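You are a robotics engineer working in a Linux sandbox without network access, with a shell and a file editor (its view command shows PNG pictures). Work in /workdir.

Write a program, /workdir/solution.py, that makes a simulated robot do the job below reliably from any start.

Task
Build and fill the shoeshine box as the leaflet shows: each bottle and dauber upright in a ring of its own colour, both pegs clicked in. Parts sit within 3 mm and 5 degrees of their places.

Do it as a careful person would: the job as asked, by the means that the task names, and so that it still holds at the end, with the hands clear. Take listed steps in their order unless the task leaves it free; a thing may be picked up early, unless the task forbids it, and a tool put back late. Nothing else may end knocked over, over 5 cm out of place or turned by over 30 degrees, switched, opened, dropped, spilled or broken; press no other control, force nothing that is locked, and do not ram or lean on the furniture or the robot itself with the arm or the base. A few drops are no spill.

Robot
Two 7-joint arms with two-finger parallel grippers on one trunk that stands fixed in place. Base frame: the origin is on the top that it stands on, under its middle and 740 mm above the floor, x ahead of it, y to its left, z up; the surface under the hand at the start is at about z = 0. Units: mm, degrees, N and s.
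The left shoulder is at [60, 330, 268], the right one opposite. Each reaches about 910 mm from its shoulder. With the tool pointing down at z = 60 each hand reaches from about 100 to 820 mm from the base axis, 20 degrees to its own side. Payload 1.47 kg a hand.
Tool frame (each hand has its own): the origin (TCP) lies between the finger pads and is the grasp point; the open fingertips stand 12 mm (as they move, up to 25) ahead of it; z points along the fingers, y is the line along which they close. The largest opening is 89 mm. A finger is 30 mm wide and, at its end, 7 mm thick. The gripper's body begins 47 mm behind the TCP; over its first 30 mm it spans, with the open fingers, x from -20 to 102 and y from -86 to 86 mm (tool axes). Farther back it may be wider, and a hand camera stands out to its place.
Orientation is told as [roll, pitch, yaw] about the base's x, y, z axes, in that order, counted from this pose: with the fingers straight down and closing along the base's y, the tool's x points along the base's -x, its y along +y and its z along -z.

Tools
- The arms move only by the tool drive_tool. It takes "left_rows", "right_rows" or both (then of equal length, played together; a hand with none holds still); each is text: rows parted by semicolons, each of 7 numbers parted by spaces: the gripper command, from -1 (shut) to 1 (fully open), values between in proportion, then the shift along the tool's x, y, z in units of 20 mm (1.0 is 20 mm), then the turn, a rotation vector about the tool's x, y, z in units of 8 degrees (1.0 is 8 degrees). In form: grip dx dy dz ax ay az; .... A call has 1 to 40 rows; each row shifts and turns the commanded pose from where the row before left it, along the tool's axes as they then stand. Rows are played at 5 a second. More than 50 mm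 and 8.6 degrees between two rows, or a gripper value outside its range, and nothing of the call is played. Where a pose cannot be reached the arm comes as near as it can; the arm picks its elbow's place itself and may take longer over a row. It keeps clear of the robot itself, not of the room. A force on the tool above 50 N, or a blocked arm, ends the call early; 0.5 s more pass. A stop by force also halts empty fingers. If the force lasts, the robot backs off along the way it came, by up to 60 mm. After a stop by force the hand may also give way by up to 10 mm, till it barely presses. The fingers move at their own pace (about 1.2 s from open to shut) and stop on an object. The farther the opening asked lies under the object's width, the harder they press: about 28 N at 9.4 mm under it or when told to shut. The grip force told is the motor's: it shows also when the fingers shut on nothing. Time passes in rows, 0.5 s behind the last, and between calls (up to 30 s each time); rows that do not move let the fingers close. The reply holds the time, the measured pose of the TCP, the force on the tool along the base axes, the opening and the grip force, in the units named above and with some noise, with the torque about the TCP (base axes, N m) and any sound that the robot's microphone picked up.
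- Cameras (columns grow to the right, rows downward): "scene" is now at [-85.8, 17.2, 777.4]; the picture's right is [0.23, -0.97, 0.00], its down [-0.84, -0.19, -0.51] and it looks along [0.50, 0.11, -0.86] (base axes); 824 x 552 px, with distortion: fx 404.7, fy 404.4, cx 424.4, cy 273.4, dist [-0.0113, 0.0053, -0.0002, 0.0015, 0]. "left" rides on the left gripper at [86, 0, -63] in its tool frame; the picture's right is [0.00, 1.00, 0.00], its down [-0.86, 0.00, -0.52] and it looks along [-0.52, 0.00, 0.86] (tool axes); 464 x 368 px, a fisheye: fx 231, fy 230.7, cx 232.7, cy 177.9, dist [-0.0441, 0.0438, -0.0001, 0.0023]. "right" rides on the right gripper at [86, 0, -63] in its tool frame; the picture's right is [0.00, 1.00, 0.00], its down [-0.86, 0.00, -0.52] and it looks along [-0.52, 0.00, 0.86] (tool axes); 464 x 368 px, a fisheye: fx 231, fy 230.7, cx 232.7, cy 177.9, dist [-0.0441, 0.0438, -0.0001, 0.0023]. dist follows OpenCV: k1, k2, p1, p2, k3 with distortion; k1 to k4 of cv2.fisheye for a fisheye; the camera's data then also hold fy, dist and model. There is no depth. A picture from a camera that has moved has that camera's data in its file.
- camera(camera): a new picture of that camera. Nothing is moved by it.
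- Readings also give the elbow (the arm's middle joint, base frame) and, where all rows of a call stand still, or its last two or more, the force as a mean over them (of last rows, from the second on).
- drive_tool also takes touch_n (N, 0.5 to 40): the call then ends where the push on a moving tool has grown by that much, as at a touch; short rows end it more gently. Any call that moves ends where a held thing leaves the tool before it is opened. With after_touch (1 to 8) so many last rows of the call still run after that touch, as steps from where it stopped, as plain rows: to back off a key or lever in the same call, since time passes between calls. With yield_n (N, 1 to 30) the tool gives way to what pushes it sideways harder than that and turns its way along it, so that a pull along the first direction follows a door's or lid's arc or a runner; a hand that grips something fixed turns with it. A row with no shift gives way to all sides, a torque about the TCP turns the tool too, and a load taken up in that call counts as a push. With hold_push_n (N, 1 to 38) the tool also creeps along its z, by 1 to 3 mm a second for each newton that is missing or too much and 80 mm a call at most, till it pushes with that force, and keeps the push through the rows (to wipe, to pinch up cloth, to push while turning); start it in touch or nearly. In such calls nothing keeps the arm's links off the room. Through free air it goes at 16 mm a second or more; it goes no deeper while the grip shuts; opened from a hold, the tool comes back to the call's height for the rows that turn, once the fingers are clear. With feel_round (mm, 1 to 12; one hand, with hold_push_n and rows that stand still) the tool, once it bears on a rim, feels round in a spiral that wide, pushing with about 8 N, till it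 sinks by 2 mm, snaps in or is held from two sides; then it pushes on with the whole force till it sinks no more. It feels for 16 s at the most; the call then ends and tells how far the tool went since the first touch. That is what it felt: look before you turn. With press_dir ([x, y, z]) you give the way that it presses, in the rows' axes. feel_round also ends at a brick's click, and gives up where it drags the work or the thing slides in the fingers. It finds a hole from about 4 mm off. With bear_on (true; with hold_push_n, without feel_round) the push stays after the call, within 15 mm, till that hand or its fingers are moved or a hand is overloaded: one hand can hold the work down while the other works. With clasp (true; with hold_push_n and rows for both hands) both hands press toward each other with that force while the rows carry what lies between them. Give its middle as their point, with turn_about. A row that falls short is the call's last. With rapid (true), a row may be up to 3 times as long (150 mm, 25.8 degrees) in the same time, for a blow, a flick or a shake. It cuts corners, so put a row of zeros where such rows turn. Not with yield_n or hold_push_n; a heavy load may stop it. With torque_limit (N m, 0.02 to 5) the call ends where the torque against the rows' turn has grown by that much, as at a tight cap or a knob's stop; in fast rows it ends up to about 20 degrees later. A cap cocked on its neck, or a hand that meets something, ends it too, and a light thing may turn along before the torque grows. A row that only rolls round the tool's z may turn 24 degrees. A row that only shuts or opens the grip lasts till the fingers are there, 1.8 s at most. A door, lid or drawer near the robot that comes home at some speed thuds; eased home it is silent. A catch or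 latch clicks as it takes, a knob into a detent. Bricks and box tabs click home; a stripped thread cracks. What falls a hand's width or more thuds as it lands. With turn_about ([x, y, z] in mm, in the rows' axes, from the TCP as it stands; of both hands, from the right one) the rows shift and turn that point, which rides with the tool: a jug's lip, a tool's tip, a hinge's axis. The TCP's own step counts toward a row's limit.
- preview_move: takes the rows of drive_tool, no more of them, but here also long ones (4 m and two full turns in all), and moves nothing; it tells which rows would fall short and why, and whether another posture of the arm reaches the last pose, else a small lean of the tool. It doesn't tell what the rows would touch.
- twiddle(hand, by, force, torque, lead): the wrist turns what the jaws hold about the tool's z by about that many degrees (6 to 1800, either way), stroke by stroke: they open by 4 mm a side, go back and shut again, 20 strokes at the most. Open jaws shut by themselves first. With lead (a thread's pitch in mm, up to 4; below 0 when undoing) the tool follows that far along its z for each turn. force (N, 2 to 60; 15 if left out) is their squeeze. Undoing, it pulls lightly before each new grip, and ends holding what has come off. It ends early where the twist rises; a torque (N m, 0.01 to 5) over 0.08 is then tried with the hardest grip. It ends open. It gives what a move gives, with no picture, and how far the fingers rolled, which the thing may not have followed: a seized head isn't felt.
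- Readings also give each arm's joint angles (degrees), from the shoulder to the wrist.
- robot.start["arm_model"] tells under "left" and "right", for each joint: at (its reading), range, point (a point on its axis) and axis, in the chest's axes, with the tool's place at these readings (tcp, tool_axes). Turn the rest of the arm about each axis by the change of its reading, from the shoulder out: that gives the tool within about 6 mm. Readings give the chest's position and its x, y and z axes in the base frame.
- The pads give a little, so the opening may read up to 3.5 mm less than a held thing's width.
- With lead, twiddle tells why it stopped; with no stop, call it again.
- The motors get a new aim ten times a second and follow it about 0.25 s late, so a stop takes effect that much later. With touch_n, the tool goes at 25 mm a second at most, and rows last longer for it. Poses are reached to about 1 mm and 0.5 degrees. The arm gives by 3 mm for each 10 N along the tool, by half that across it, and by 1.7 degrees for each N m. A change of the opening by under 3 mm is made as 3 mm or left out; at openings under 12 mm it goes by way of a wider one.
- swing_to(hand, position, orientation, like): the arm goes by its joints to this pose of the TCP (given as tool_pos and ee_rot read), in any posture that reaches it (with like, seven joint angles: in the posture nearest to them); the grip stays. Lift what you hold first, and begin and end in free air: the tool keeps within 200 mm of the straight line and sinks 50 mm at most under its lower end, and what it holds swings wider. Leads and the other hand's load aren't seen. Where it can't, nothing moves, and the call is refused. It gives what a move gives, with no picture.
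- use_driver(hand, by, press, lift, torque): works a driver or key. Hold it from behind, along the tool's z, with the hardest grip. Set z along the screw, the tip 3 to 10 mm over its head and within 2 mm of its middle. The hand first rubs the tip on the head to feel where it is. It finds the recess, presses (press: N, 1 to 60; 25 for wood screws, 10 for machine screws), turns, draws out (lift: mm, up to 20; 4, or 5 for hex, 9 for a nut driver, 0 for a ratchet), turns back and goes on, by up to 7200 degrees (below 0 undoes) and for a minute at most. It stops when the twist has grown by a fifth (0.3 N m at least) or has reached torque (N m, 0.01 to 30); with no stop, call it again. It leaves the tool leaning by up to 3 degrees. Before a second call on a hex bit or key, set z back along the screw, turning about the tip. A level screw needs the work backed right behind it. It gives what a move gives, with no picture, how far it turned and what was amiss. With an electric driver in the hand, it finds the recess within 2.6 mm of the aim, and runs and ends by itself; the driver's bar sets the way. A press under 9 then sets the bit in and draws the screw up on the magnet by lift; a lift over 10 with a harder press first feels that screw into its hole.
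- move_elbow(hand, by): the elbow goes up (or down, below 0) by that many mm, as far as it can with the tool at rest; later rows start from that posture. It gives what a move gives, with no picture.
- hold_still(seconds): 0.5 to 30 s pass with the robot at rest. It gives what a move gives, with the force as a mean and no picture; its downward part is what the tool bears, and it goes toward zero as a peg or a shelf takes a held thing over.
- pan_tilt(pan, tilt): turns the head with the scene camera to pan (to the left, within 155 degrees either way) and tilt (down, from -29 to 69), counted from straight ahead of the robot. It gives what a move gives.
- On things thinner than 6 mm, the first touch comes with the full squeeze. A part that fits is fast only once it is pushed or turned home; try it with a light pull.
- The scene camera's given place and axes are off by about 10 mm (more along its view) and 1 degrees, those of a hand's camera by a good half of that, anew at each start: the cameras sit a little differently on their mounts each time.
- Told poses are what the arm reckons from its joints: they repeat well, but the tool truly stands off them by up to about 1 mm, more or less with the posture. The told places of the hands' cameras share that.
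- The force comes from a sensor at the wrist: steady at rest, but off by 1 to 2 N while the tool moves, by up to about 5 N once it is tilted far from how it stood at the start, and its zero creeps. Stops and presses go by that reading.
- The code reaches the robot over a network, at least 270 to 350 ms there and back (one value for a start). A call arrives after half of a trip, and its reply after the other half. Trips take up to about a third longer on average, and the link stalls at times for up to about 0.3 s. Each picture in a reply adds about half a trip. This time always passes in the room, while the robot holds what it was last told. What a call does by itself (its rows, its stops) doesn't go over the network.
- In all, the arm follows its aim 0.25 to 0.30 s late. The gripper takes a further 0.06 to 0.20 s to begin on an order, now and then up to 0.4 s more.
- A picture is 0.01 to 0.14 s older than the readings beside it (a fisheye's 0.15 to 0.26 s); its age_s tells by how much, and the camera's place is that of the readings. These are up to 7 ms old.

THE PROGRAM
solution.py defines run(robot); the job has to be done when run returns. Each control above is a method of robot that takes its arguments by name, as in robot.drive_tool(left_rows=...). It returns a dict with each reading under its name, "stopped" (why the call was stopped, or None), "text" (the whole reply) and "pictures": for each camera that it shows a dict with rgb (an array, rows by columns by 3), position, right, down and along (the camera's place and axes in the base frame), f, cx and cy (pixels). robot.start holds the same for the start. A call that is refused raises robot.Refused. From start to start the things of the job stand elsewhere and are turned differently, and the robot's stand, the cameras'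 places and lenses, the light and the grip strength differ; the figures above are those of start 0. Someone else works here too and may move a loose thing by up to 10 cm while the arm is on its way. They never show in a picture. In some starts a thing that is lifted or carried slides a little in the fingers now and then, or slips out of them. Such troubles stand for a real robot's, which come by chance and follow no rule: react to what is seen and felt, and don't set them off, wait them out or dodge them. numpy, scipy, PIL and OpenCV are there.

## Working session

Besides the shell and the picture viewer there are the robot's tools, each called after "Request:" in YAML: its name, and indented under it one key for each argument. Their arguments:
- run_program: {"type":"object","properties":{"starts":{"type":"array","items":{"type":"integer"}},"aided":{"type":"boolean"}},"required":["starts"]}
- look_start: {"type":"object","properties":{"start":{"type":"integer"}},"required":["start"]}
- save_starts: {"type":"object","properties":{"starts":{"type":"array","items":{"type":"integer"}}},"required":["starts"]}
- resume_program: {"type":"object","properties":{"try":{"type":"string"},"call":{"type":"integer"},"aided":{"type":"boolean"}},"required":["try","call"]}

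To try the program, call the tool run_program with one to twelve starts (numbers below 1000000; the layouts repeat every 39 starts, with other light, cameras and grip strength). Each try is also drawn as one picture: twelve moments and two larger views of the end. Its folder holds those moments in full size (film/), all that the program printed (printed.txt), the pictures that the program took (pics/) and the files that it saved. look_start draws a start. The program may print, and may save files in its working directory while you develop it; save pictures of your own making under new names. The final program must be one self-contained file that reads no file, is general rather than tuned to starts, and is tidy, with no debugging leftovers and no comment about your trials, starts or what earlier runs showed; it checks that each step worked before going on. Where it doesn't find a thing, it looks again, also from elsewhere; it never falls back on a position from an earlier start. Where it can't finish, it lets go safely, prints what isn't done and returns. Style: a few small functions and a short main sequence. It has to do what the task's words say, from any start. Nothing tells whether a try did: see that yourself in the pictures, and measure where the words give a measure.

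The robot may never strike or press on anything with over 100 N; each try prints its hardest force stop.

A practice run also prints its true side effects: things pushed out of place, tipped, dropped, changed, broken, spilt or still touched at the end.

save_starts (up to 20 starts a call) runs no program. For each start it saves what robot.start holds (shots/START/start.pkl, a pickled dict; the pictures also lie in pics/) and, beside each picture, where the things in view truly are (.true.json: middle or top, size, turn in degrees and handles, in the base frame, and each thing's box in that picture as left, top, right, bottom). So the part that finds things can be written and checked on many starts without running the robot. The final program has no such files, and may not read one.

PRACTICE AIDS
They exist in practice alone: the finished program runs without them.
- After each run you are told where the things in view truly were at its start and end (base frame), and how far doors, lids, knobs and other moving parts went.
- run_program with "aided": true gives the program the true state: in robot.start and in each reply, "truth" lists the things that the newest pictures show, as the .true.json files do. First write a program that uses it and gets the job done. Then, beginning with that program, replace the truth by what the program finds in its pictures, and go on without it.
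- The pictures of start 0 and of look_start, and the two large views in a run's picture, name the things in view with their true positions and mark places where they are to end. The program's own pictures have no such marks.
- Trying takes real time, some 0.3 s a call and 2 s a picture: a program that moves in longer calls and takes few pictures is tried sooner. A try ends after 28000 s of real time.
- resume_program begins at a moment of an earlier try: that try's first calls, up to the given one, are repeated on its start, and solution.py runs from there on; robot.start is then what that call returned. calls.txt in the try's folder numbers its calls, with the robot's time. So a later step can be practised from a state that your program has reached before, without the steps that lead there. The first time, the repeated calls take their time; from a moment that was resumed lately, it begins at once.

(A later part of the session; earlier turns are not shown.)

Request:
run_program:
  starts: [335,336,337,338,339,340,341,342,343,344,345,346]
  aided: true

```text
start 335: the program ran to its end; ended at 989 s after 509 calls; force stops 0; side effects: none; picture: runs/046_start335/film.png
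truly, at the start (base frame, mm): shoeshine frame middle [218.0, 64.0, 75.0], turned -79.0 degrees; side board middle [240.0, -240.0, 31.0], turned -90.0 degrees; side board middle [290.0, -240.0, 31.0], turned -90.0 degrees; cream bottle middle [401.0, 188.0, 44.0], turned 92.0 degrees; cream dauber middle [322.0, 378.0, 43.0], turned -147.0 degrees; cream bottle middle [234.0, 494.0, 44.0], turned -53.0 degrees; cream dauber middle [84.0, 473.0, 43.0], turned -155.0 degrees; cream bottle middle [66.0, 214.0, 44.0], turned -114.0 degrees; cream dauber middle [202.0, 257.0, 43.0], turned -93.0 degrees; cream bottle middle [383.0, 19.0, 44.0], turned 36.0 degrees; cream dauber middle [324.0, 482.0, 43.0], turned -66.0 degrees; hole plate middle [440.0, 396.0, 16.0], turned -84.0 degrees; top bar middle [367.0, -212.0, 19.0], turned -91.0 degrees; footrest middle [592.0, -194.0, 14.0], turned -18.0 degrees; lock peg middle [411.0, -460.0, 21.0], turned 132.0 degrees; lock peg middle [622.0, -343.0, 21.0], turned -123.0 degrees
truly, at the end (base frame, mm): shoeshine frame middle [218.0, 64.0, 75.0], turned -79.0 degrees; side board middle [284.0, 77.0, 38.0], turned -79.0 degrees; side board middle [151.0, 51.0, 38.0], turned -79.0 degrees; cream bottle middle [228.0, 154.0, 57.0], turned 42.0 degrees; cream dauber middle [167.0, 143.0, 56.0], turned 103.0 degrees; cream bottle middle [238.0, 97.0, 57.0], turned 168.0 degrees; cream dauber middle [177.0, 86.0, 56.0], turned 4.0 degrees; cream bottle middle [249.0, 40.0, 57.0], turned 1.0 degrees; cream dauber middle [188.0, 30.0, 56.0], turned -112.0 degrees; cream bottle middle [260.0, -17.0, 57.0], turned 92.0 degrees; cream dauber middle [199.0, -28.0, 56.0], turned 170.0 degrees; hole plate middle [218.0, 65.0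, 54.0], turned -79.0 degrees; top bar middle [218.0, 64.0, 146.0], turned -79.0 degrees; footrest middle [216.0, 64.0, 164.0], turned -79.0 degrees; lock peg middle [243.0, -67.0, 143.0], turned -158.0 degrees; lock peg middle [193.0, 196.0, 143.0], turned -84.0 degrees
peg: out of reach
the box is built and filled

start 336: the program ran to its end; ended at 818 s after 417 calls; force stops 0; side effects: none; picture: runs/046_start336/film.png
truly, at the start (base frame, mm): shoeshine frame middle [340.0, -32.0, 75.0], turned -89.0 degrees; side board middle [240.0, -340.0, 31.0], turned -90.0 degrees; side board middle [290.0, -340.0, 31.0], turned -90.0 degrees; cream bottle middle [207.0, 473.0, 44.0], turned -38.0 degrees; cream dauber middle [296.0, 344.0, 43.0], turned 166.0 degrees; cream bottle middle [500.0, 35.0, 44.0], turned 164.0 degrees; cream dauber middle [215.0, 373.0, 43.0], turned -62.0 degrees; cream bottle middle [526.0, 112.0, 44.0], turned 72.0 degrees; cream dauber middle [229.0, 183.0, 43.0], turned 35.0 degrees; cream bottle middle [147.0, -23.0, 44.0], turned -20.0 degrees; cream dauber middle [154.0, 164.0, 43.0], turned -92.0 degrees; hole plate middle [426.0, 282.0, 16.0], turned -87.0 degrees; top bar middle [534.0, -564.0, 19.0], turned -11.0 degrees; footrest middle [451.0, -312.0, 14.0], turned 91.0 degrees; lock peg middle [356.0, -257.0, 21.0], turned -41.0 degrees; lock peg middle [533.0, -302.0, 21.0], turned 130.0 degrees
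truly, at the end (base frame, mm): shoeshine frame middle [340.0, -32.0, 75.0], turned -89.0 degrees; side board middle [407.0, -32.0, 38.0], turned -89.0 degrees; side board middle [272.0, -34.0, 38.0], turned 91.0 degrees; cream bottle middle [365.0, 56.0, 57.0], turned -171.0 degrees; cream dauber middle [302.0, 56.0, 56.0], turned 78.0 degrees; cream bottle middle [367.0, -1.0, 57.0], turned 90.0 degrees; cream dauber middle [302.0, -2.0, 56.0], turned 44.0 degrees; cream bottle middle [366.0, -59.0, 57.0], turned 43.0 degrees; cream dauber middle [304.0, -61.0, 56.0], turned 66.0 degrees; cream bottle middle [368.0, -118.0, 57.0], turned 147.0 degrees; cream dauber middle [306.0, -119.0, 56.0], turned -31.0 degrees; hole plate middle [339.0, -31.0, 54.0], turned -89.0 degrees; top bar middle [340.0, -32.0, 146.0], turned 91.0 degrees; footrest middle [338.0, -32.0, 164.0], turned -89.0 degrees; lock peg middle [342.0, -166.0, 143.0], turned -25.0 degrees; lock peg middle [337.0, 102.0, 143.0], turned -137.0 degrees
the box is built and filled

start 337: the program ran to its end; ended at 1325 s after 665 calls; force stops 0; side effects: none; picture: runs/046_start337/film.png
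truly, at the start (base frame, mm): shoeshine frame middle [256.0, -139.0, 75.0], turned 178.0 degrees; side board middle [240.0, -440.0, 31.0], turned -90.0 degrees; side board middle [290.0, -440.0, 31.0], turned -90.0 degrees; cream bottle middle [142.0, 53.0, 44.0], turned -170.0 degrees; cream dauber middle [367.0, 286.0, 43.0], turned -39.0 degrees; cream bottle middle [209.0, -12.0, 44.0], turned 83.0 degrees; cream dauber middle [293.0, 335.0, 43.0], turned -162.0 degrees; cream bottle middle [252.0, 273.0, 44.0], turned -171.0 degrees; cream dauber middle [209.0, 85.0, 43.0], turned 135.0 degrees; cream bottle middle [165.0, 215.0, 44.0], turned -3.0 degrees; cream dauber middle [271.0, 210.0, 43.0], turned -149.0 degrees; hole plate middle [416.0, 102.0, 16.0], turned 96.0 degrees; top bar middle [423.0, -642.0, 19.0], turned 164.0 degrees; footrest middle [527.0, -450.0, 14.0], turned 173.0 degrees; lock peg middle [553.0, -330.0, 21.0], turned 137.0 degrees; lock peg middle [503.0, -267.0, 21.0], turned -161.0 degrees
truly, at the end (base frame, mm): shoeshine frame middle [257.0, -138.0, 75.0], turned 178.0 degrees; side board middle [259.0, -71.0, 38.0], turned -2.0 degrees; side board middle [254.0, -206.0, 38.0], turned -2.0 degrees; cream bottle middle [344.0, -168.0, 57.0], turned 81.0 degrees; cream dauber middle [346.0, -106.0, 56.0], turned 153.0 degrees; cream bottle middle [286.0, -167.0, 57.0], turned 50.0 degrees; cream dauber middle [287.0, -104.0, 56.0], turned 91.0 degrees; cream bottle middle [227.0, -163.0, 57.0], turned -109.0 degrees; cream dauber middle [230.0, -101.0, 56.0], turned 118.0 degrees; cream bottle middle [170.0, -162.0, 57.0], turned 5.0 degrees; cream dauber middle [172.0, -100.0, 56.0], turned -120.0 degrees; hole plate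 middle [257.0, -138.0, 54.0], turned 178.0 degrees; top bar middle [256.0, -138.0, 146.0], turned 178.0 degrees; footrest middle [256.0, -138.0, 164.0], turned 178.0 degrees; lock peg middle [390.0, -144.0, 143.0], turned 166.0 degrees; lock peg middle [123.0, -133.0, 143.0], turned -92.0 degrees
bottle: stopped in row 4 (left hand): the held thing left the tool; the commanded pose is now the measured one
dauber: out of reach
rest: stopped in row 6 (right hand): the held thing left the tool; the commanded pose is now the measured one
rest: it has slipped out
rest: stopped (right hand): the held thing left the tool; the commanded pose is now the measured one
rest: it has slipped out
the box is built and filled

start 338: the program ran to its end; ended at 964 s after 491 calls; force stops 0; side effects: none; picture: runs/046_start338/film.png
truly, at the start (base frame, mm): shoeshine frame middle [368.0, 57.0, 75.0], turned -28.0 degrees; side board middle [240.0, -290.0, 31.0], turned -90.0 degrees; side board middle [290.0, -290.0, 31.0], turned -90.0 degrees; cream bottle middle [233.0, 398.0, 44.0], turned -115.0 degrees; cream dauber middle [315.0, 340.0, 43.0], turned 12.0 degrees; cream bottle middle [108.0, -59.0, 44.0], turned 33.0 degrees; cream dauber middle [431.0, 244.0, 43.0], turned 9.0 degrees; cream bottle middle [305.0, 265.0, 44.0], turned -171.0 degrees; cream dauber middle [198.0, 240.0, 43.0], turned 68.0 degrees; cream bottle middle [247.0, 492.0, 44.0], turned -147.0 degrees; cream dauber middle [368.0, 234.0, 43.0], turned 113.0 degrees; hole plate middle [487.0, 507.0, 16.0], turned 5.0 degrees; top bar middle [363.0, -323.0, 19.0], turned -90.0 degrees; footrest middle [612.0, -345.0, 14.0], turned 70.0 degrees; lock peg middle [454.0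, -258.0, 21.0], turned 73.0 degrees; lock peg middle [40.0, -122.0, 21.0], turned -108.0 degrees
truly, at the end (base frame, mm): shoeshine frame middle [368.0, 56.0, 75.0], turned -28.0 degrees; side board middle [399.0, 116.0, 38.0], turned -28.0 degrees; side board middle [337.0, -4.0, 38.0], turned 152.0 degrees; cream bottle middle [433.0, -8.0, 57.0], turned 33.0 degrees; cream dauber middle [461.0, 47.0, 56.0], turned -61.0 degrees; cream bottle middle [381.0, 19.0, 57.0], turned 64.0 degrees; cream dauber middle [410.0, 73.0, 56.0], turned 26.0 degrees; cream bottle middle [330.0, 47.0, 57.0], turned -168.0 degrees; cream dauber middle [359.0, 102.0, 56.0], turned -140.0 degrees; cream bottle middle [279.0, 73.0, 57.0], turned 140.0 degrees; hole plate middle [368.0, 57.0, 54.0], turned 152.0 degrees; top bar middle [367.0, 57.0, 146.0], turned 152.0 degrees; footrest middle [368.0, 58.0, 164.0], turned 152.0 degrees; lock peg middle [486.0, -6.0, 143.0], turned 88.0 degrees; lock peg middle [249.0, 119.0, 143.0], turned -91.0 degrees
plate: stopped in row 7 (left hand): the held thing left the tool; the commanded pose is now the measured one
the box is built and filled

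start 339: the program ran to its end; ended at 865 s after 464 calls; force stops 0; side effects: none; picture: runs/046_start339/film.png
truly, at the start (base frame, mm): shoeshine frame middle [163.0, -14.0, 75.0], turned -91.0 degrees; side board middle [240.0, -340.0, 31.0], turned -90.0 degrees; side board middle [290.0, -340.0, 31.0], turned -90.0 degrees; cream bottle middle [386.0, 160.0, 44.0], turned -147.0 degrees; cream dauber middle [158.0, 222.0, 43.0], turned 106.0 degrees; cream bottle middle [474.0, -5.0, 44.0], turned 173.0 degrees; cream dauber middle [213.0, 308.0, 43.0], turned -34.0 degrees; cream bottle middle [353.0, 363.0, 44.0], turned -54.0 degrees; cream dauber middle [292.0, 0.0, 43.0], turned -143.0 degrees; cream bottle middle [392.0, 1.0, 44.0], turned -155.0 degrees; cream dauber middle [402.0, 77.0, 43.0], turned -130.0 degrees; hole plate middle [479.0, 377.0, 16.0], turned -86.0 degrees; top bar middle [494.0, -377.0, 19.0], turned 167.0 degrees; footrest middle [442.0, -171.0, 14.0], turned -86.0 degrees; lock peg middle [544.0, -502.0, 21.0], turned -146.0 degrees; lock peg middle [484.0, -525.0, 21.0], turned -64.0 degrees
truly, at the end (base frame, mm): shoeshine frame middle [161.0, -14.0, 75.0], turned -91.0 degrees; side board middle [229.0, -16.0, 38.0], turned -91.0 degrees; side board middle [93.0, -12.0, 38.0], turned 89.0 degrees; cream bottle middle [189.0, 72.0, 57.0], turned 152.0 degrees; cream dauber middle [126.0, 73.0, 56.0], turned 60.0 degrees; cream bottle middle [188.0, 13.0, 57.0], turned 112.0 degrees; cream dauber middle [125.0, 15.0, 56.0], turned -5.0 degrees; cream bottle middle [186.0, -44.0, 57.0], turned -130.0 degrees; cream dauber middle [125.0, -44.0, 56.0], turned 171.0 degrees; cream dauber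 middle [124.0, -102.0, 56.0], turned -84.0 degrees; hole plate middle [160.0, -15.0, 54.0], turned -91.0 degrees; top bar middle [161.0, -14.0, 146.0], turned -91.0 degrees; footrest middle [160.0, -14.0, 164.0], turned -91.0 degrees; lock peg middle [163.0, 120.0, 143.0], turned 167.0 degrees; lock peg middle [159.0, -148.0, 143.0], turned 25.0 degrees
the box is built and filled

start 340: the program ran to its end; ended at 810 s after 431 calls; force stops 0; side effects: none; picture: runs/046_start340/film.png
truly, at the start (base frame, mm): shoeshine frame middle [340.0, -103.0, 75.0], turned 1.0 degrees; side board middle [240.0, -390.0, 31.0], turned -90.0 degrees; side board middle [290.0, -390.0, 31.0], turned -90.0 degrees; cream bottle middle [128.0, -66.0, 44.0], turned 164.0 degrees; cream dauber middle [578.0, 239.0, 43.0], turned -42.0 degrees; cream bottle middle [345.0, 305.0, 44.0], turned -94.0 degrees; cream dauber middle [258.0, 134.0, 43.0], turned 9.0 degrees; cream bottle middle [174.0, 118.0, 44.0], turned 22.0 degrees; cream dauber middle [272.0, 213.0, 43.0], turned 162.0 degrees; cream bottle middle [297.0, 392.0, 44.0], turned 74.0 degrees; cream dauber middle [119.0, 229.0, 43.0], turned 134.0 degrees; hole plate middle [435.0, 230.0, 16.0], turned -90.0 degrees; top bar middle [336.0, -521.0, 19.0], turned 90.0 degrees; footrest middle [507.0, -416.0, 14.0], turned -167.0 degrees; lock peg middle [401.0, -302.0, 21.0], turned -44.0 degrees; lock peg middle [207.0, -353.0, 21.0], turned -40.0 degrees
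truly, at the end (base frame, mm): shoeshine frame middle [342.0, -104.0, 75.0], turned 1.0 degrees; side board middle [344.0, -172.0, 38.0], turned -179.0 degrees; side board middle [340.0, -36.0, 38.0], turned 1.0 degrees; cream bottle middle [431.0, -130.0, 57.0], turned 105.0 degrees; cream dauber middle [429.0, -68.0, 56.0], turned 154.0 degrees; cream bottle middle [372.0, -130.0, 57.0], turned -138.0 degrees; cream dauber middle [370.0, -68.0, 56.0], turned -51.0 degrees; cream bottle middle [314.0, -131.0, 57.0], turned -8.0 degrees; cream dauber middle [312.0, -70.0, 56.0], turned 133.0 degrees; cream bottle middle [256.0, -132.0, 57.0], turned 60.0 degrees; cream dauber middle [255.0, -70.0, 56.0], turned 180.0 degrees; hole plate middle [342.0, -104.0, 54.0], turned -179.0 degrees; top bar middle [343.0, -104.0, 146.0], turned -179.0 degrees; footrest middle [343.0, -102.0, 164.0], turned -179.0 degrees; lock peg middle [476.0, -101.0, 143.0], turned -14.0 degrees; lock peg middle [208.0, -107.0, 143.0], turned 35.0 degrees
the box is built and filled

start 341: the program ran to its end; ended at 934 s after 485 calls; force stops 0; side effects: none; picture: runs/046_start341/film.png
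truly, at the start (base frame, mm): shoeshine frame middle [274.0, 43.0, 75.0], turned -84.0 degrees; side board middle [190.0, -290.0, 31.0], turned -90.0 degrees; side board middle [240.0, -290.0, 31.0], turned -90.0 degrees; cream bottle middle [187.0, 354.0, 44.0], turned 54.0 degrees; cream dauber middle [413.0, 201.0, 43.0], turned -71.0 degrees; cream bottle middle [120.0, 69.0, 44.0], turned -22.0 degrees; cream dauber middle [277.0, 394.0, 43.0], turned 28.0 degrees; cream bottle middle [302.0, 568.0, 44.0], turned 96.0 degrees; cream dauber middle [348.0, 415.0, 43.0], turned 114.0 degrees; cream bottle middle [412.0, 130.0, 44.0], turned 72.0 degrees; cream dauber middle [303.0, 338.0, 43.0], turned 4.0 degrees; hole plate middle [499.0, 408.0, 16.0], turned -110.0 degrees; top bar middle [293.0, -331.0, 19.0], turned -92.0 degrees; footrest middle [377.0, -244.0, 14.0], turned -94.0 degrees; lock peg middle [536.0, -277.0, 21.0], turned 29.0 degrees; lock peg middle [472.0, -284.0, 21.0], turned -169.0 degrees
truly, at the end (base frame, mm): shoeshine frame middle [274.0, 43.0, 75.0], turned -84.0 degrees; side board middle [341.0, 50.0, 38.0], turned 96.0 degrees; side board middle [206.0, 36.0, 38.0], turned 96.0 degrees; cream bottle middle [292.0, 134.0, 57.0], turned -29.0 degrees; cream dauber middle [230.0, 128.0, 56.0], turned -160.0 degrees; cream bottle middle [298.0, 76.0, 57.0], turned -46.0 degrees; cream dauber middle [235.0, 69.0, 56.0], turned -41.0 degrees; cream bottle middle [304.0, 18.0, 57.0], turned -3.0 degrees; cream dauber middle [242.0, 11.0, 56.0], turned 60.0 degrees; cream bottle middle [311.0, -40.0, 57.0], turned 106.0 degrees; cream dauber middle [249.0, -45.0, 56.0], turned -35.0 degrees; hole plate middle [274.0, 44.0,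 54.0], turned -84.0 degrees; top bar middle [273.0, 43.0, 146.0], turned -84.0 degrees; footrest middle [272.0, 43.0, 164.0], turned -84.0 degrees; lock peg middle [259.0, 177.0, 143.0], turned -11.0 degrees; lock peg middle [288.0, -90.0, 143.0], turned -117.0 degrees
the box is built and filled

start 342: the program ran to its end; ended at 1212 s after 625 calls; force stops 0; side effects: none; picture: runs/046_start342/film.png
truly, at the start (base frame, mm): shoeshine frame middle [384.0, -173.0, 75.0], turned 179.0 degrees; side board middle [240.0, -440.0, 31.0], turned -90.0 degrees; side board middle [290.0, -440.0, 31.0], turned -90.0 degrees; cream bottle middle [135.0, 94.0, 44.0], turned -52.0 degrees; cream dauber middle [514.0, -44.0, 43.0], turned -141.0 degrees; cream bottle middle [271.0, 206.0, 44.0], turned 0.0 degrees; cream dauber middle [325.0, 278.0, 43.0], turned -16.0 degrees; cream bottle middle [218.0, 63.0, 44.0], turned -122.0 degrees; cream dauber middle [88.0, 164.0, 43.0], turned 164.0 degrees; cream bottle middle [184.0, -45.0, 44.0], turned 178.0 degrees; cream dauber middle [177.0, 252.0, 43.0], turned -144.0 degrees; hole plate middle [441.0, 185.0, 16.0], turned -88.0 degrees; top bar middle [357.0, -485.0, 19.0], turned 87.0 degrees; footrest middle [444.0, -379.0, 14.0], turned -92.0 degrees; lock peg middle [336.0, -298.0, 21.0], turned 11.0 degrees; lock peg middle [516.0, -315.0, 21.0], turned -154.0 degrees
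truly, at the end (base frame, mm): shoeshine frame middle [385.0, -175.0, 75.0], turned 179.0 degrees; side board middle [386.0, -107.0, 38.0], turned -1.0 degrees; side board middle [384.0, -242.0, 38.0], turned -1.0 degrees; cream bottle middle [472.0, -204.0, 57.0], turned -54.0 degrees; cream dauber middle [474.0, -141.0, 56.0], turned -8.0 degrees; cream bottle middle [414.0, -202.0, 57.0], turned -1.0 degrees; cream dauber middle [416.0, -141.0, 56.0], turned 73.0 degrees; cream bottle middle [356.0, -200.0, 57.0], turned -169.0 degrees; cream dauber middle [357.0, -139.0, 56.0], turned -92.0 degrees; cream bottle middle [297.0, -200.0, 57.0], turned -109.0 degrees; cream dauber middle [298.0, -137.0, 56.0], turned 129.0 degrees; hole plate middle [385.0, -174.0, 54.0], turned 179.0 degrees; top bar middle [384.0, -174.0, 146.0], turned 179.0 degrees; footrest middle [384.0, -173.0, 164.0], turned 179.0 degrees; lock peg middle [251.0, -171.0, 143.0], turned 53.0 degrees; lock peg middle [519.0, -178.0, 143.0], turned -155.0 degrees
bottle: out of reach
dauber: it does not go in
the box is built and filled

start 343: the program ran to its end; ended at 831 s after 417 calls; force stops 0; side effects: none; picture: runs/046_start343/film.png
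truly, at the start (base frame, mm): shoeshine frame middle [321.0, 44.0, 75.0], turned -86.0 degrees; side board middle [190.0, -290.0, 31.0], turned -90.0 degrees; side board middle [240.0, -290.0, 31.0], turned -90.0 degrees; cream bottle middle [277.0, 394.0, 44.0], turned -69.0 degrees; cream dauber middle [179.0, 179.0, 43.0], turned 175.0 degrees; cream bottle middle [260.0, 257.0, 44.0], turned -48.0 degrees; cream dauber middle [224.0, 321.0, 43.0], turned -32.0 degrees; cream bottle middle [317.0, 468.0, 44.0], turned 74.0 degrees; cream dauber middle [265.0, 522.0, 43.0], turned -32.0 degrees; cream bottle middle [213.0, 405.0, 44.0], turned -85.0 degrees; cream dauber middle [35.0, 111.0, 43.0], turned -82.0 degrees; hole plate middle [483.0, 394.0, 16.0], turned 71.0 degrees; top bar middle [290.0, -332.0, 19.0], turned -91.0 degrees; footrest middle [419.0, -263.0, 14.0], turned -80.0 degrees; lock peg middle [597.0, -335.0, 21.0], turned 70.0 degrees; lock peg middle [562.0, -393.0, 21.0], turned 41.0 degrees
truly, at the end (base frame, mm): shoeshine frame middle [321.0, 44.0, 75.0], turned -86.0 degrees; side board middle [389.0, 49.0, 38.0], turned 94.0 degrees; side board middle [253.0, 40.0, 38.0], turned 94.0 degrees; cream bottle middle [301.0, -44.0, 57.0], turned 10.0 degrees; cream dauber middle [362.0, -40.0, 56.0], turned -60.0 degrees; cream bottle middle [297.0, 15.0, 57.0], turned -148.0 degrees; cream dauber middle [358.0, 18.0, 56.0], turned -178.0 degrees; cream bottle middle [293.0, 71.0, 57.0], turned 3.0 degrees; cream dauber middle [354.0, 76.0, 56.0], turned 122.0 degrees; cream bottle middle [289.0, 129.0, 57.0], turned 84.0 degrees; cream dauber middle [349.0, 134.0, 56.0], turned -79.0 degrees; hole plate middle [321.0, 44.0,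 54.0], turned 94.0 degrees; top bar middle [321.0, 45.0, 146.0], turned -86.0 degrees; footrest middle [322.0, 45.0, 164.0], turned 94.0 degrees; lock peg middle [330.0, -89.0, 143.0], turned 165.0 degrees; lock peg middle [312.0, 178.0, 143.0], turned 103.0 degrees
the box is built and filled

start 344: the program ran to its end; ended at 1159 s after 576 calls; force stops 0; side effects: none; picture: runs/046_start344/film.png
truly, at the start (base frame, mm): shoeshine frame middle [345.0, -209.0, 75.0], turned -91.0 degrees; side board middle [240.0, -540.0, 31.0], turned -90.0 degrees; side board middle [290.0, -540.0, 31.0], turned -90.0 degrees; cream bottle middle [241.0, -15.0, 44.0], turned 39.0 degrees; cream dauber middle [305.0, 9.0, 43.0], turned 56.0 degrees; cream bottle middle [156.0, -238.0, 44.0], turned -57.0 degrees; cream dauber middle [573.0, 36.0, 43.0], turned 78.0 degrees; cream bottle middle [80.0, 179.0, 44.0], turned 70.0 degrees; cream dauber middle [242.0, 193.0, 43.0], turned 89.0 degrees; cream bottle middle [164.0, 58.0, 44.0], turned 142.0 degrees; cream dauber middle [510.0, -123.0, 43.0], turned -43.0 degrees; hole plate middle [437.0, 85.0, 16.0], turned -89.0 degrees; top bar middle [378.0, -558.0, 19.0], turned -105.0 degrees; footrest middle [574.0, -565.0, 14.0], turned 161.0 degrees; lock peg middle [475.0, -421.0, 21.0], turned 40.0 degrees; lock peg middle [510.0, -686.0, 26.0], turned 156.0 degrees
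truly, at the end (base frame, mm): shoeshine frame middle [345.0, -209.0, 75.0], turned -91.0 degrees; side board middle [277.0, -207.0, 38.0], turned 89.0 degrees; side board middle [413.0, -210.0, 38.0], turned 89.0 degrees; cream bottle middle [374.0, -123.0, 57.0], turned 23.0 degrees; cream dauber middle [312.0, -121.0, 56.0], turned -20.0 degrees; cream bottle middle [374.0, -181.0, 57.0], turned -104.0 degrees; cream dauber middle [310.0, -180.0, 56.0], turned 61.0 degrees; cream bottle middle [372.0, -240.0, 57.0], turned -97.0 degrees; cream dauber middle [310.0, -239.0, 56.0], turned -107.0 degrees; cream bottle middle [370.0, -297.0, 57.0], turned 155.0 degrees; cream dauber middle [307.0, -296.0, 56.0], turned 15.0 degrees; hole plate middle [345.0, -210.0, 54.0], turned -91.0 degrees; top bar middle [345.0, -209.0, 146.0], turned 89.0 degrees; footrest middle [344.0, -209.0, 164.0], turned -91.0 degrees; lock peg middle [342.0, -343.0, 143.0], turned 53.0 degrees; lock peg middle [348.0, -75.0, 143.0], turned -114.0 degrees
plate: the fingers missed it
peg: it is not seen where it was
the box is built and filled

start 345: the program ran to its end; ended at 1217 s after 599 calls; force stops 0; side effects: none; picture: runs/046_start345/film.png
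truly, at the start (base frame, mm): shoeshine frame middle [323.0, -35.0, 75.0], turned -90.0 degrees; side board middle [240.0, -340.0, 31.0], turned -90.0 degrees; side board middle [290.0, -340.0, 31.0], turned -90.0 degrees; cream bottle middle [419.0, 494.0, 44.0], turned -74.0 degrees; cream dauber middle [526.0, -15.0, 43.0], turned 66.0 degrees; cream bottle middle [164.0, -132.0, 44.0], turned -79.0 degrees; cream dauber middle [125.0, 232.0, 43.0], turned -139.0 degrees; cream bottle middle [52.0, 210.0, 44.0], turned 113.0 degrees; cream dauber middle [270.0, 157.0, 43.0], turned -86.0 degrees; cream bottle middle [203.0, 489.0, 44.0], turned 146.0 degrees; cream dauber middle [161.0, 152.0, 43.0], turned -123.0 degrees; hole plate middle [458.0, 336.0, 16.0], turned -152.0 degrees; top bar middle [371.0, -356.0, 19.0], turned 82.0 degrees; footrest middle [585.0, -353.0, 14.0], turned 171.0 degrees; lock peg middle [475.0, -100.0, 21.0], turned -65.0 degrees; lock peg middle [625.0, -450.0, 21.0], turned 25.0 degrees
truly, at the end (base frame, mm): shoeshine frame middle [321.0, -34.0, 75.0], turned -91.0 degrees; side board middle [389.0, -36.0, 38.0], turned -91.0 degrees; side board middle [254.0, -33.0, 38.0], turned 89.0 degrees; cream bottle middle [348.0, 54.0, 57.0], turned 165.0 degrees; cream dauber middle [286.0, 55.0, 56.0], turned 5.0 degrees; cream bottle middle [347.0, -5.0, 57.0], turned -95.0 degrees; cream dauber middle [287.0, -5.0, 56.0], turned 100.0 degrees; cream bottle middle [347.0, -62.0, 57.0], turned -157.0 degrees; cream dauber middle [286.0, -62.0, 56.0], turned -146.0 degrees; cream bottle middle [346.0, -122.0, 57.0], turned 175.0 degrees; cream dauber middle [284.0, -120.0, 56.0], turned -79.0 degrees; hole plate middle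 [321.0, -33.0, 54.0], turned -91.0 degrees; top bar middle [321.0, -34.0, 146.0], turned 89.0 degrees; footrest middle [320.0, -35.0, 164.0], turned -91.0 degrees; lock peg middle [323.0, 100.0, 143.0], turned -38.0 degrees; lock peg middle [319.0, -168.0, 143.0], turned -6.0 degrees
plate: stopped in row 6 (left hand): the held thing left the tool; the commanded pose is now the measured one
peg: stopped in row 6 (right hand): the held thing left the tool; the commanded pose is now the measured one
the box is built and filled

start 346: the program ran to its end; ended at 1110 s after 552 calls; force stops 0; side effects: none; picture: runs/046_start346/film.png
truly, at the start (base frame, mm): shoeshine frame middle [183.0, -118.0, 75.0], turned 79.0 degrees; side board middle [240.0, -440.0, 31.0], turned -90.0 degrees; side board middle [290.0, -440.0, 31.0], turned -90.0 degrees; cream bottle middle [57.0, 182.0, 44.0], turned 81.0 degrees; cream dauber middle [209.0, 173.0, 43.0], turned 20.0 degrees; cream bottle middle [270.0, 98.0, 44.0], turned -10.0 degrees; cream dauber middle [333.0, 143.0, 43.0], turned -19.0 degrees; cream bottle middle [420.0, 303.0, 44.0], turned -34.0 degrees; cream dauber middle [235.0, 364.0, 43.0], turned -172.0 degrees; cream bottle middle [345.0, 248.0, 44.0], turned 19.0 degrees; cream dauber middle [391.0, -52.0, 43.0], turned 156.0 degrees; hole plate middle [562.0, 244.0, 16.0], turned -68.0 degrees; top bar middle [335.0, -406.0, 19.0], turned -90.0 degrees; footrest middle [440.0, -209.0, 14.0], turned -88.0 degrees; lock peg middle [173.0, -441.0, 21.0], turned -102.0 degrees; lock peg middle [467.0, -428.0, 21.0], turned 174.0 degrees
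truly, at the end (base frame, mm): shoeshine frame middle [181.0, -117.0, 75.0], turned 79.0 degrees; side board middle [115.0, -104.0, 38.0], turned 79.0 degrees; side board middle [248.0, -129.0, 38.0], turned 79.0 degrees; cream bottle middle [140.0, -199.0, 57.0], turned -50.0 degrees; cream dauber middle [200.0, -210.0, 56.0], turned 159.0 degrees; cream bottle middle [150.0, -141.0, 57.0], turned -6.0 degrees; cream dauber middle [211.0, -153.0, 56.0], turned 74.0 degrees; cream bottle middle [161.0, -85.0, 57.0], turned -121.0 degrees; cream dauber middle [221.0, -96.0, 56.0], turned 123.0 degrees; cream bottle middle [171.0, -27.0, 57.0], turned -68.0 degrees; cream dauber middle [232.0, -39.0, 56.0], turned 116.0 degrees; hole plate middle [182.0, -118.0, 54.0], turned 79.0 degrees; top bar middle [182.0, -117.0, 146.0], turned 79.0 degrees; footrest middle [183.0, -116.0, 164.0], turned 80.0 degrees; lock peg middle [156.0, -249.0, 143.0], turned -24.0 degrees; lock peg middle [206.0, 15.0, 143.0], turned -106.0 degrees
dauber: stopped (left hand): the held thing left the tool; the commanded pose is now the measured one
dauber: out of reach
the box is built and filled
```

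```bash
cd /workdir && ls && ls dev && wc -l src/*.py solution.py && cat dev/build.sh && ls runs | tail -30
```

```text
__pycache__
dev
pics
runs
shots
solution.py
src
start0
truth.py
v
base.py
build.sh
cams8.pkl
d1.py
d8.py
e1.py
e2.pkl
e2.py
e3.py
e4.py
e5.py
e6.py
ef.py
f1.py
f2.py
f3.py
f4.py
f5.py
f6.py
f7.py
f8.py
f9.py
g.py
h1.py
h2.py
k1.py
k2.py
l.sh
lay.py
ld.py
lib.py
m1.pkl
m1.py
m2.py
m3.py
m4.py
m5.py
models.py
mounts.pkl
mv.py
o1.py
o2.py
p1.py
p2.py
p4.py
q1.py
r1.py
run.py
s.sh
s1.py
s2.pkl
s2.py
s3.py
s4.py
s5.py
s6.py
s7.py
slips.py
solution_043.py
src_old
src_v2
src_v3
src_v4
src_v5
src_v6
src_v7
src_v8
src_v8b
sub.py
survey0.py
t.py
t1.py
t2.py
t3.py
t4.py
tilts.py
v1.py
v2.pkl
v2.py
v3.py
    51 src/a_geo.py
   158 src/b_shapes.py
   328 src/c_see.py
   184 src/d_arm.py
   106 src/e_plan.py
   449 src/f_job.py
  1400 solution.py
  2676 total
#!/bin/bash
# build.sh clean | log | drops 'python list expr'
cd /workdir
case $1 in
clean) cat src/*.py > solution.py;;
log) { cat src/*.py; echo 'import pickle,glob,time,sys,os'; grep '^KIND=' dev/lib.py; tail -n +2 dev/run.py; } > solution.py;;
drops) printf '%s\n' "exec(open('/workdir/dev/run.py').read())" "DROPS[:]=$2" "log('DROPS',DROPS)" > solution.py;;
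esac
python3 -m py_compile solution.py && wc -l solution.py
043_start319
043_start320
043_start321
043_start322
043_start323
044_start317
045_start317
045_start324
045_start325
045_start326
045_start327
045_start328
045_start329
045_start330
045_start331
045_start332
045_start333
045_start334
046_start335
046_start336
046_start337
046_start338
046_start339
046_start340
046_start341
046_start342
046_start343
046_start344
046_start345
046_start346
```

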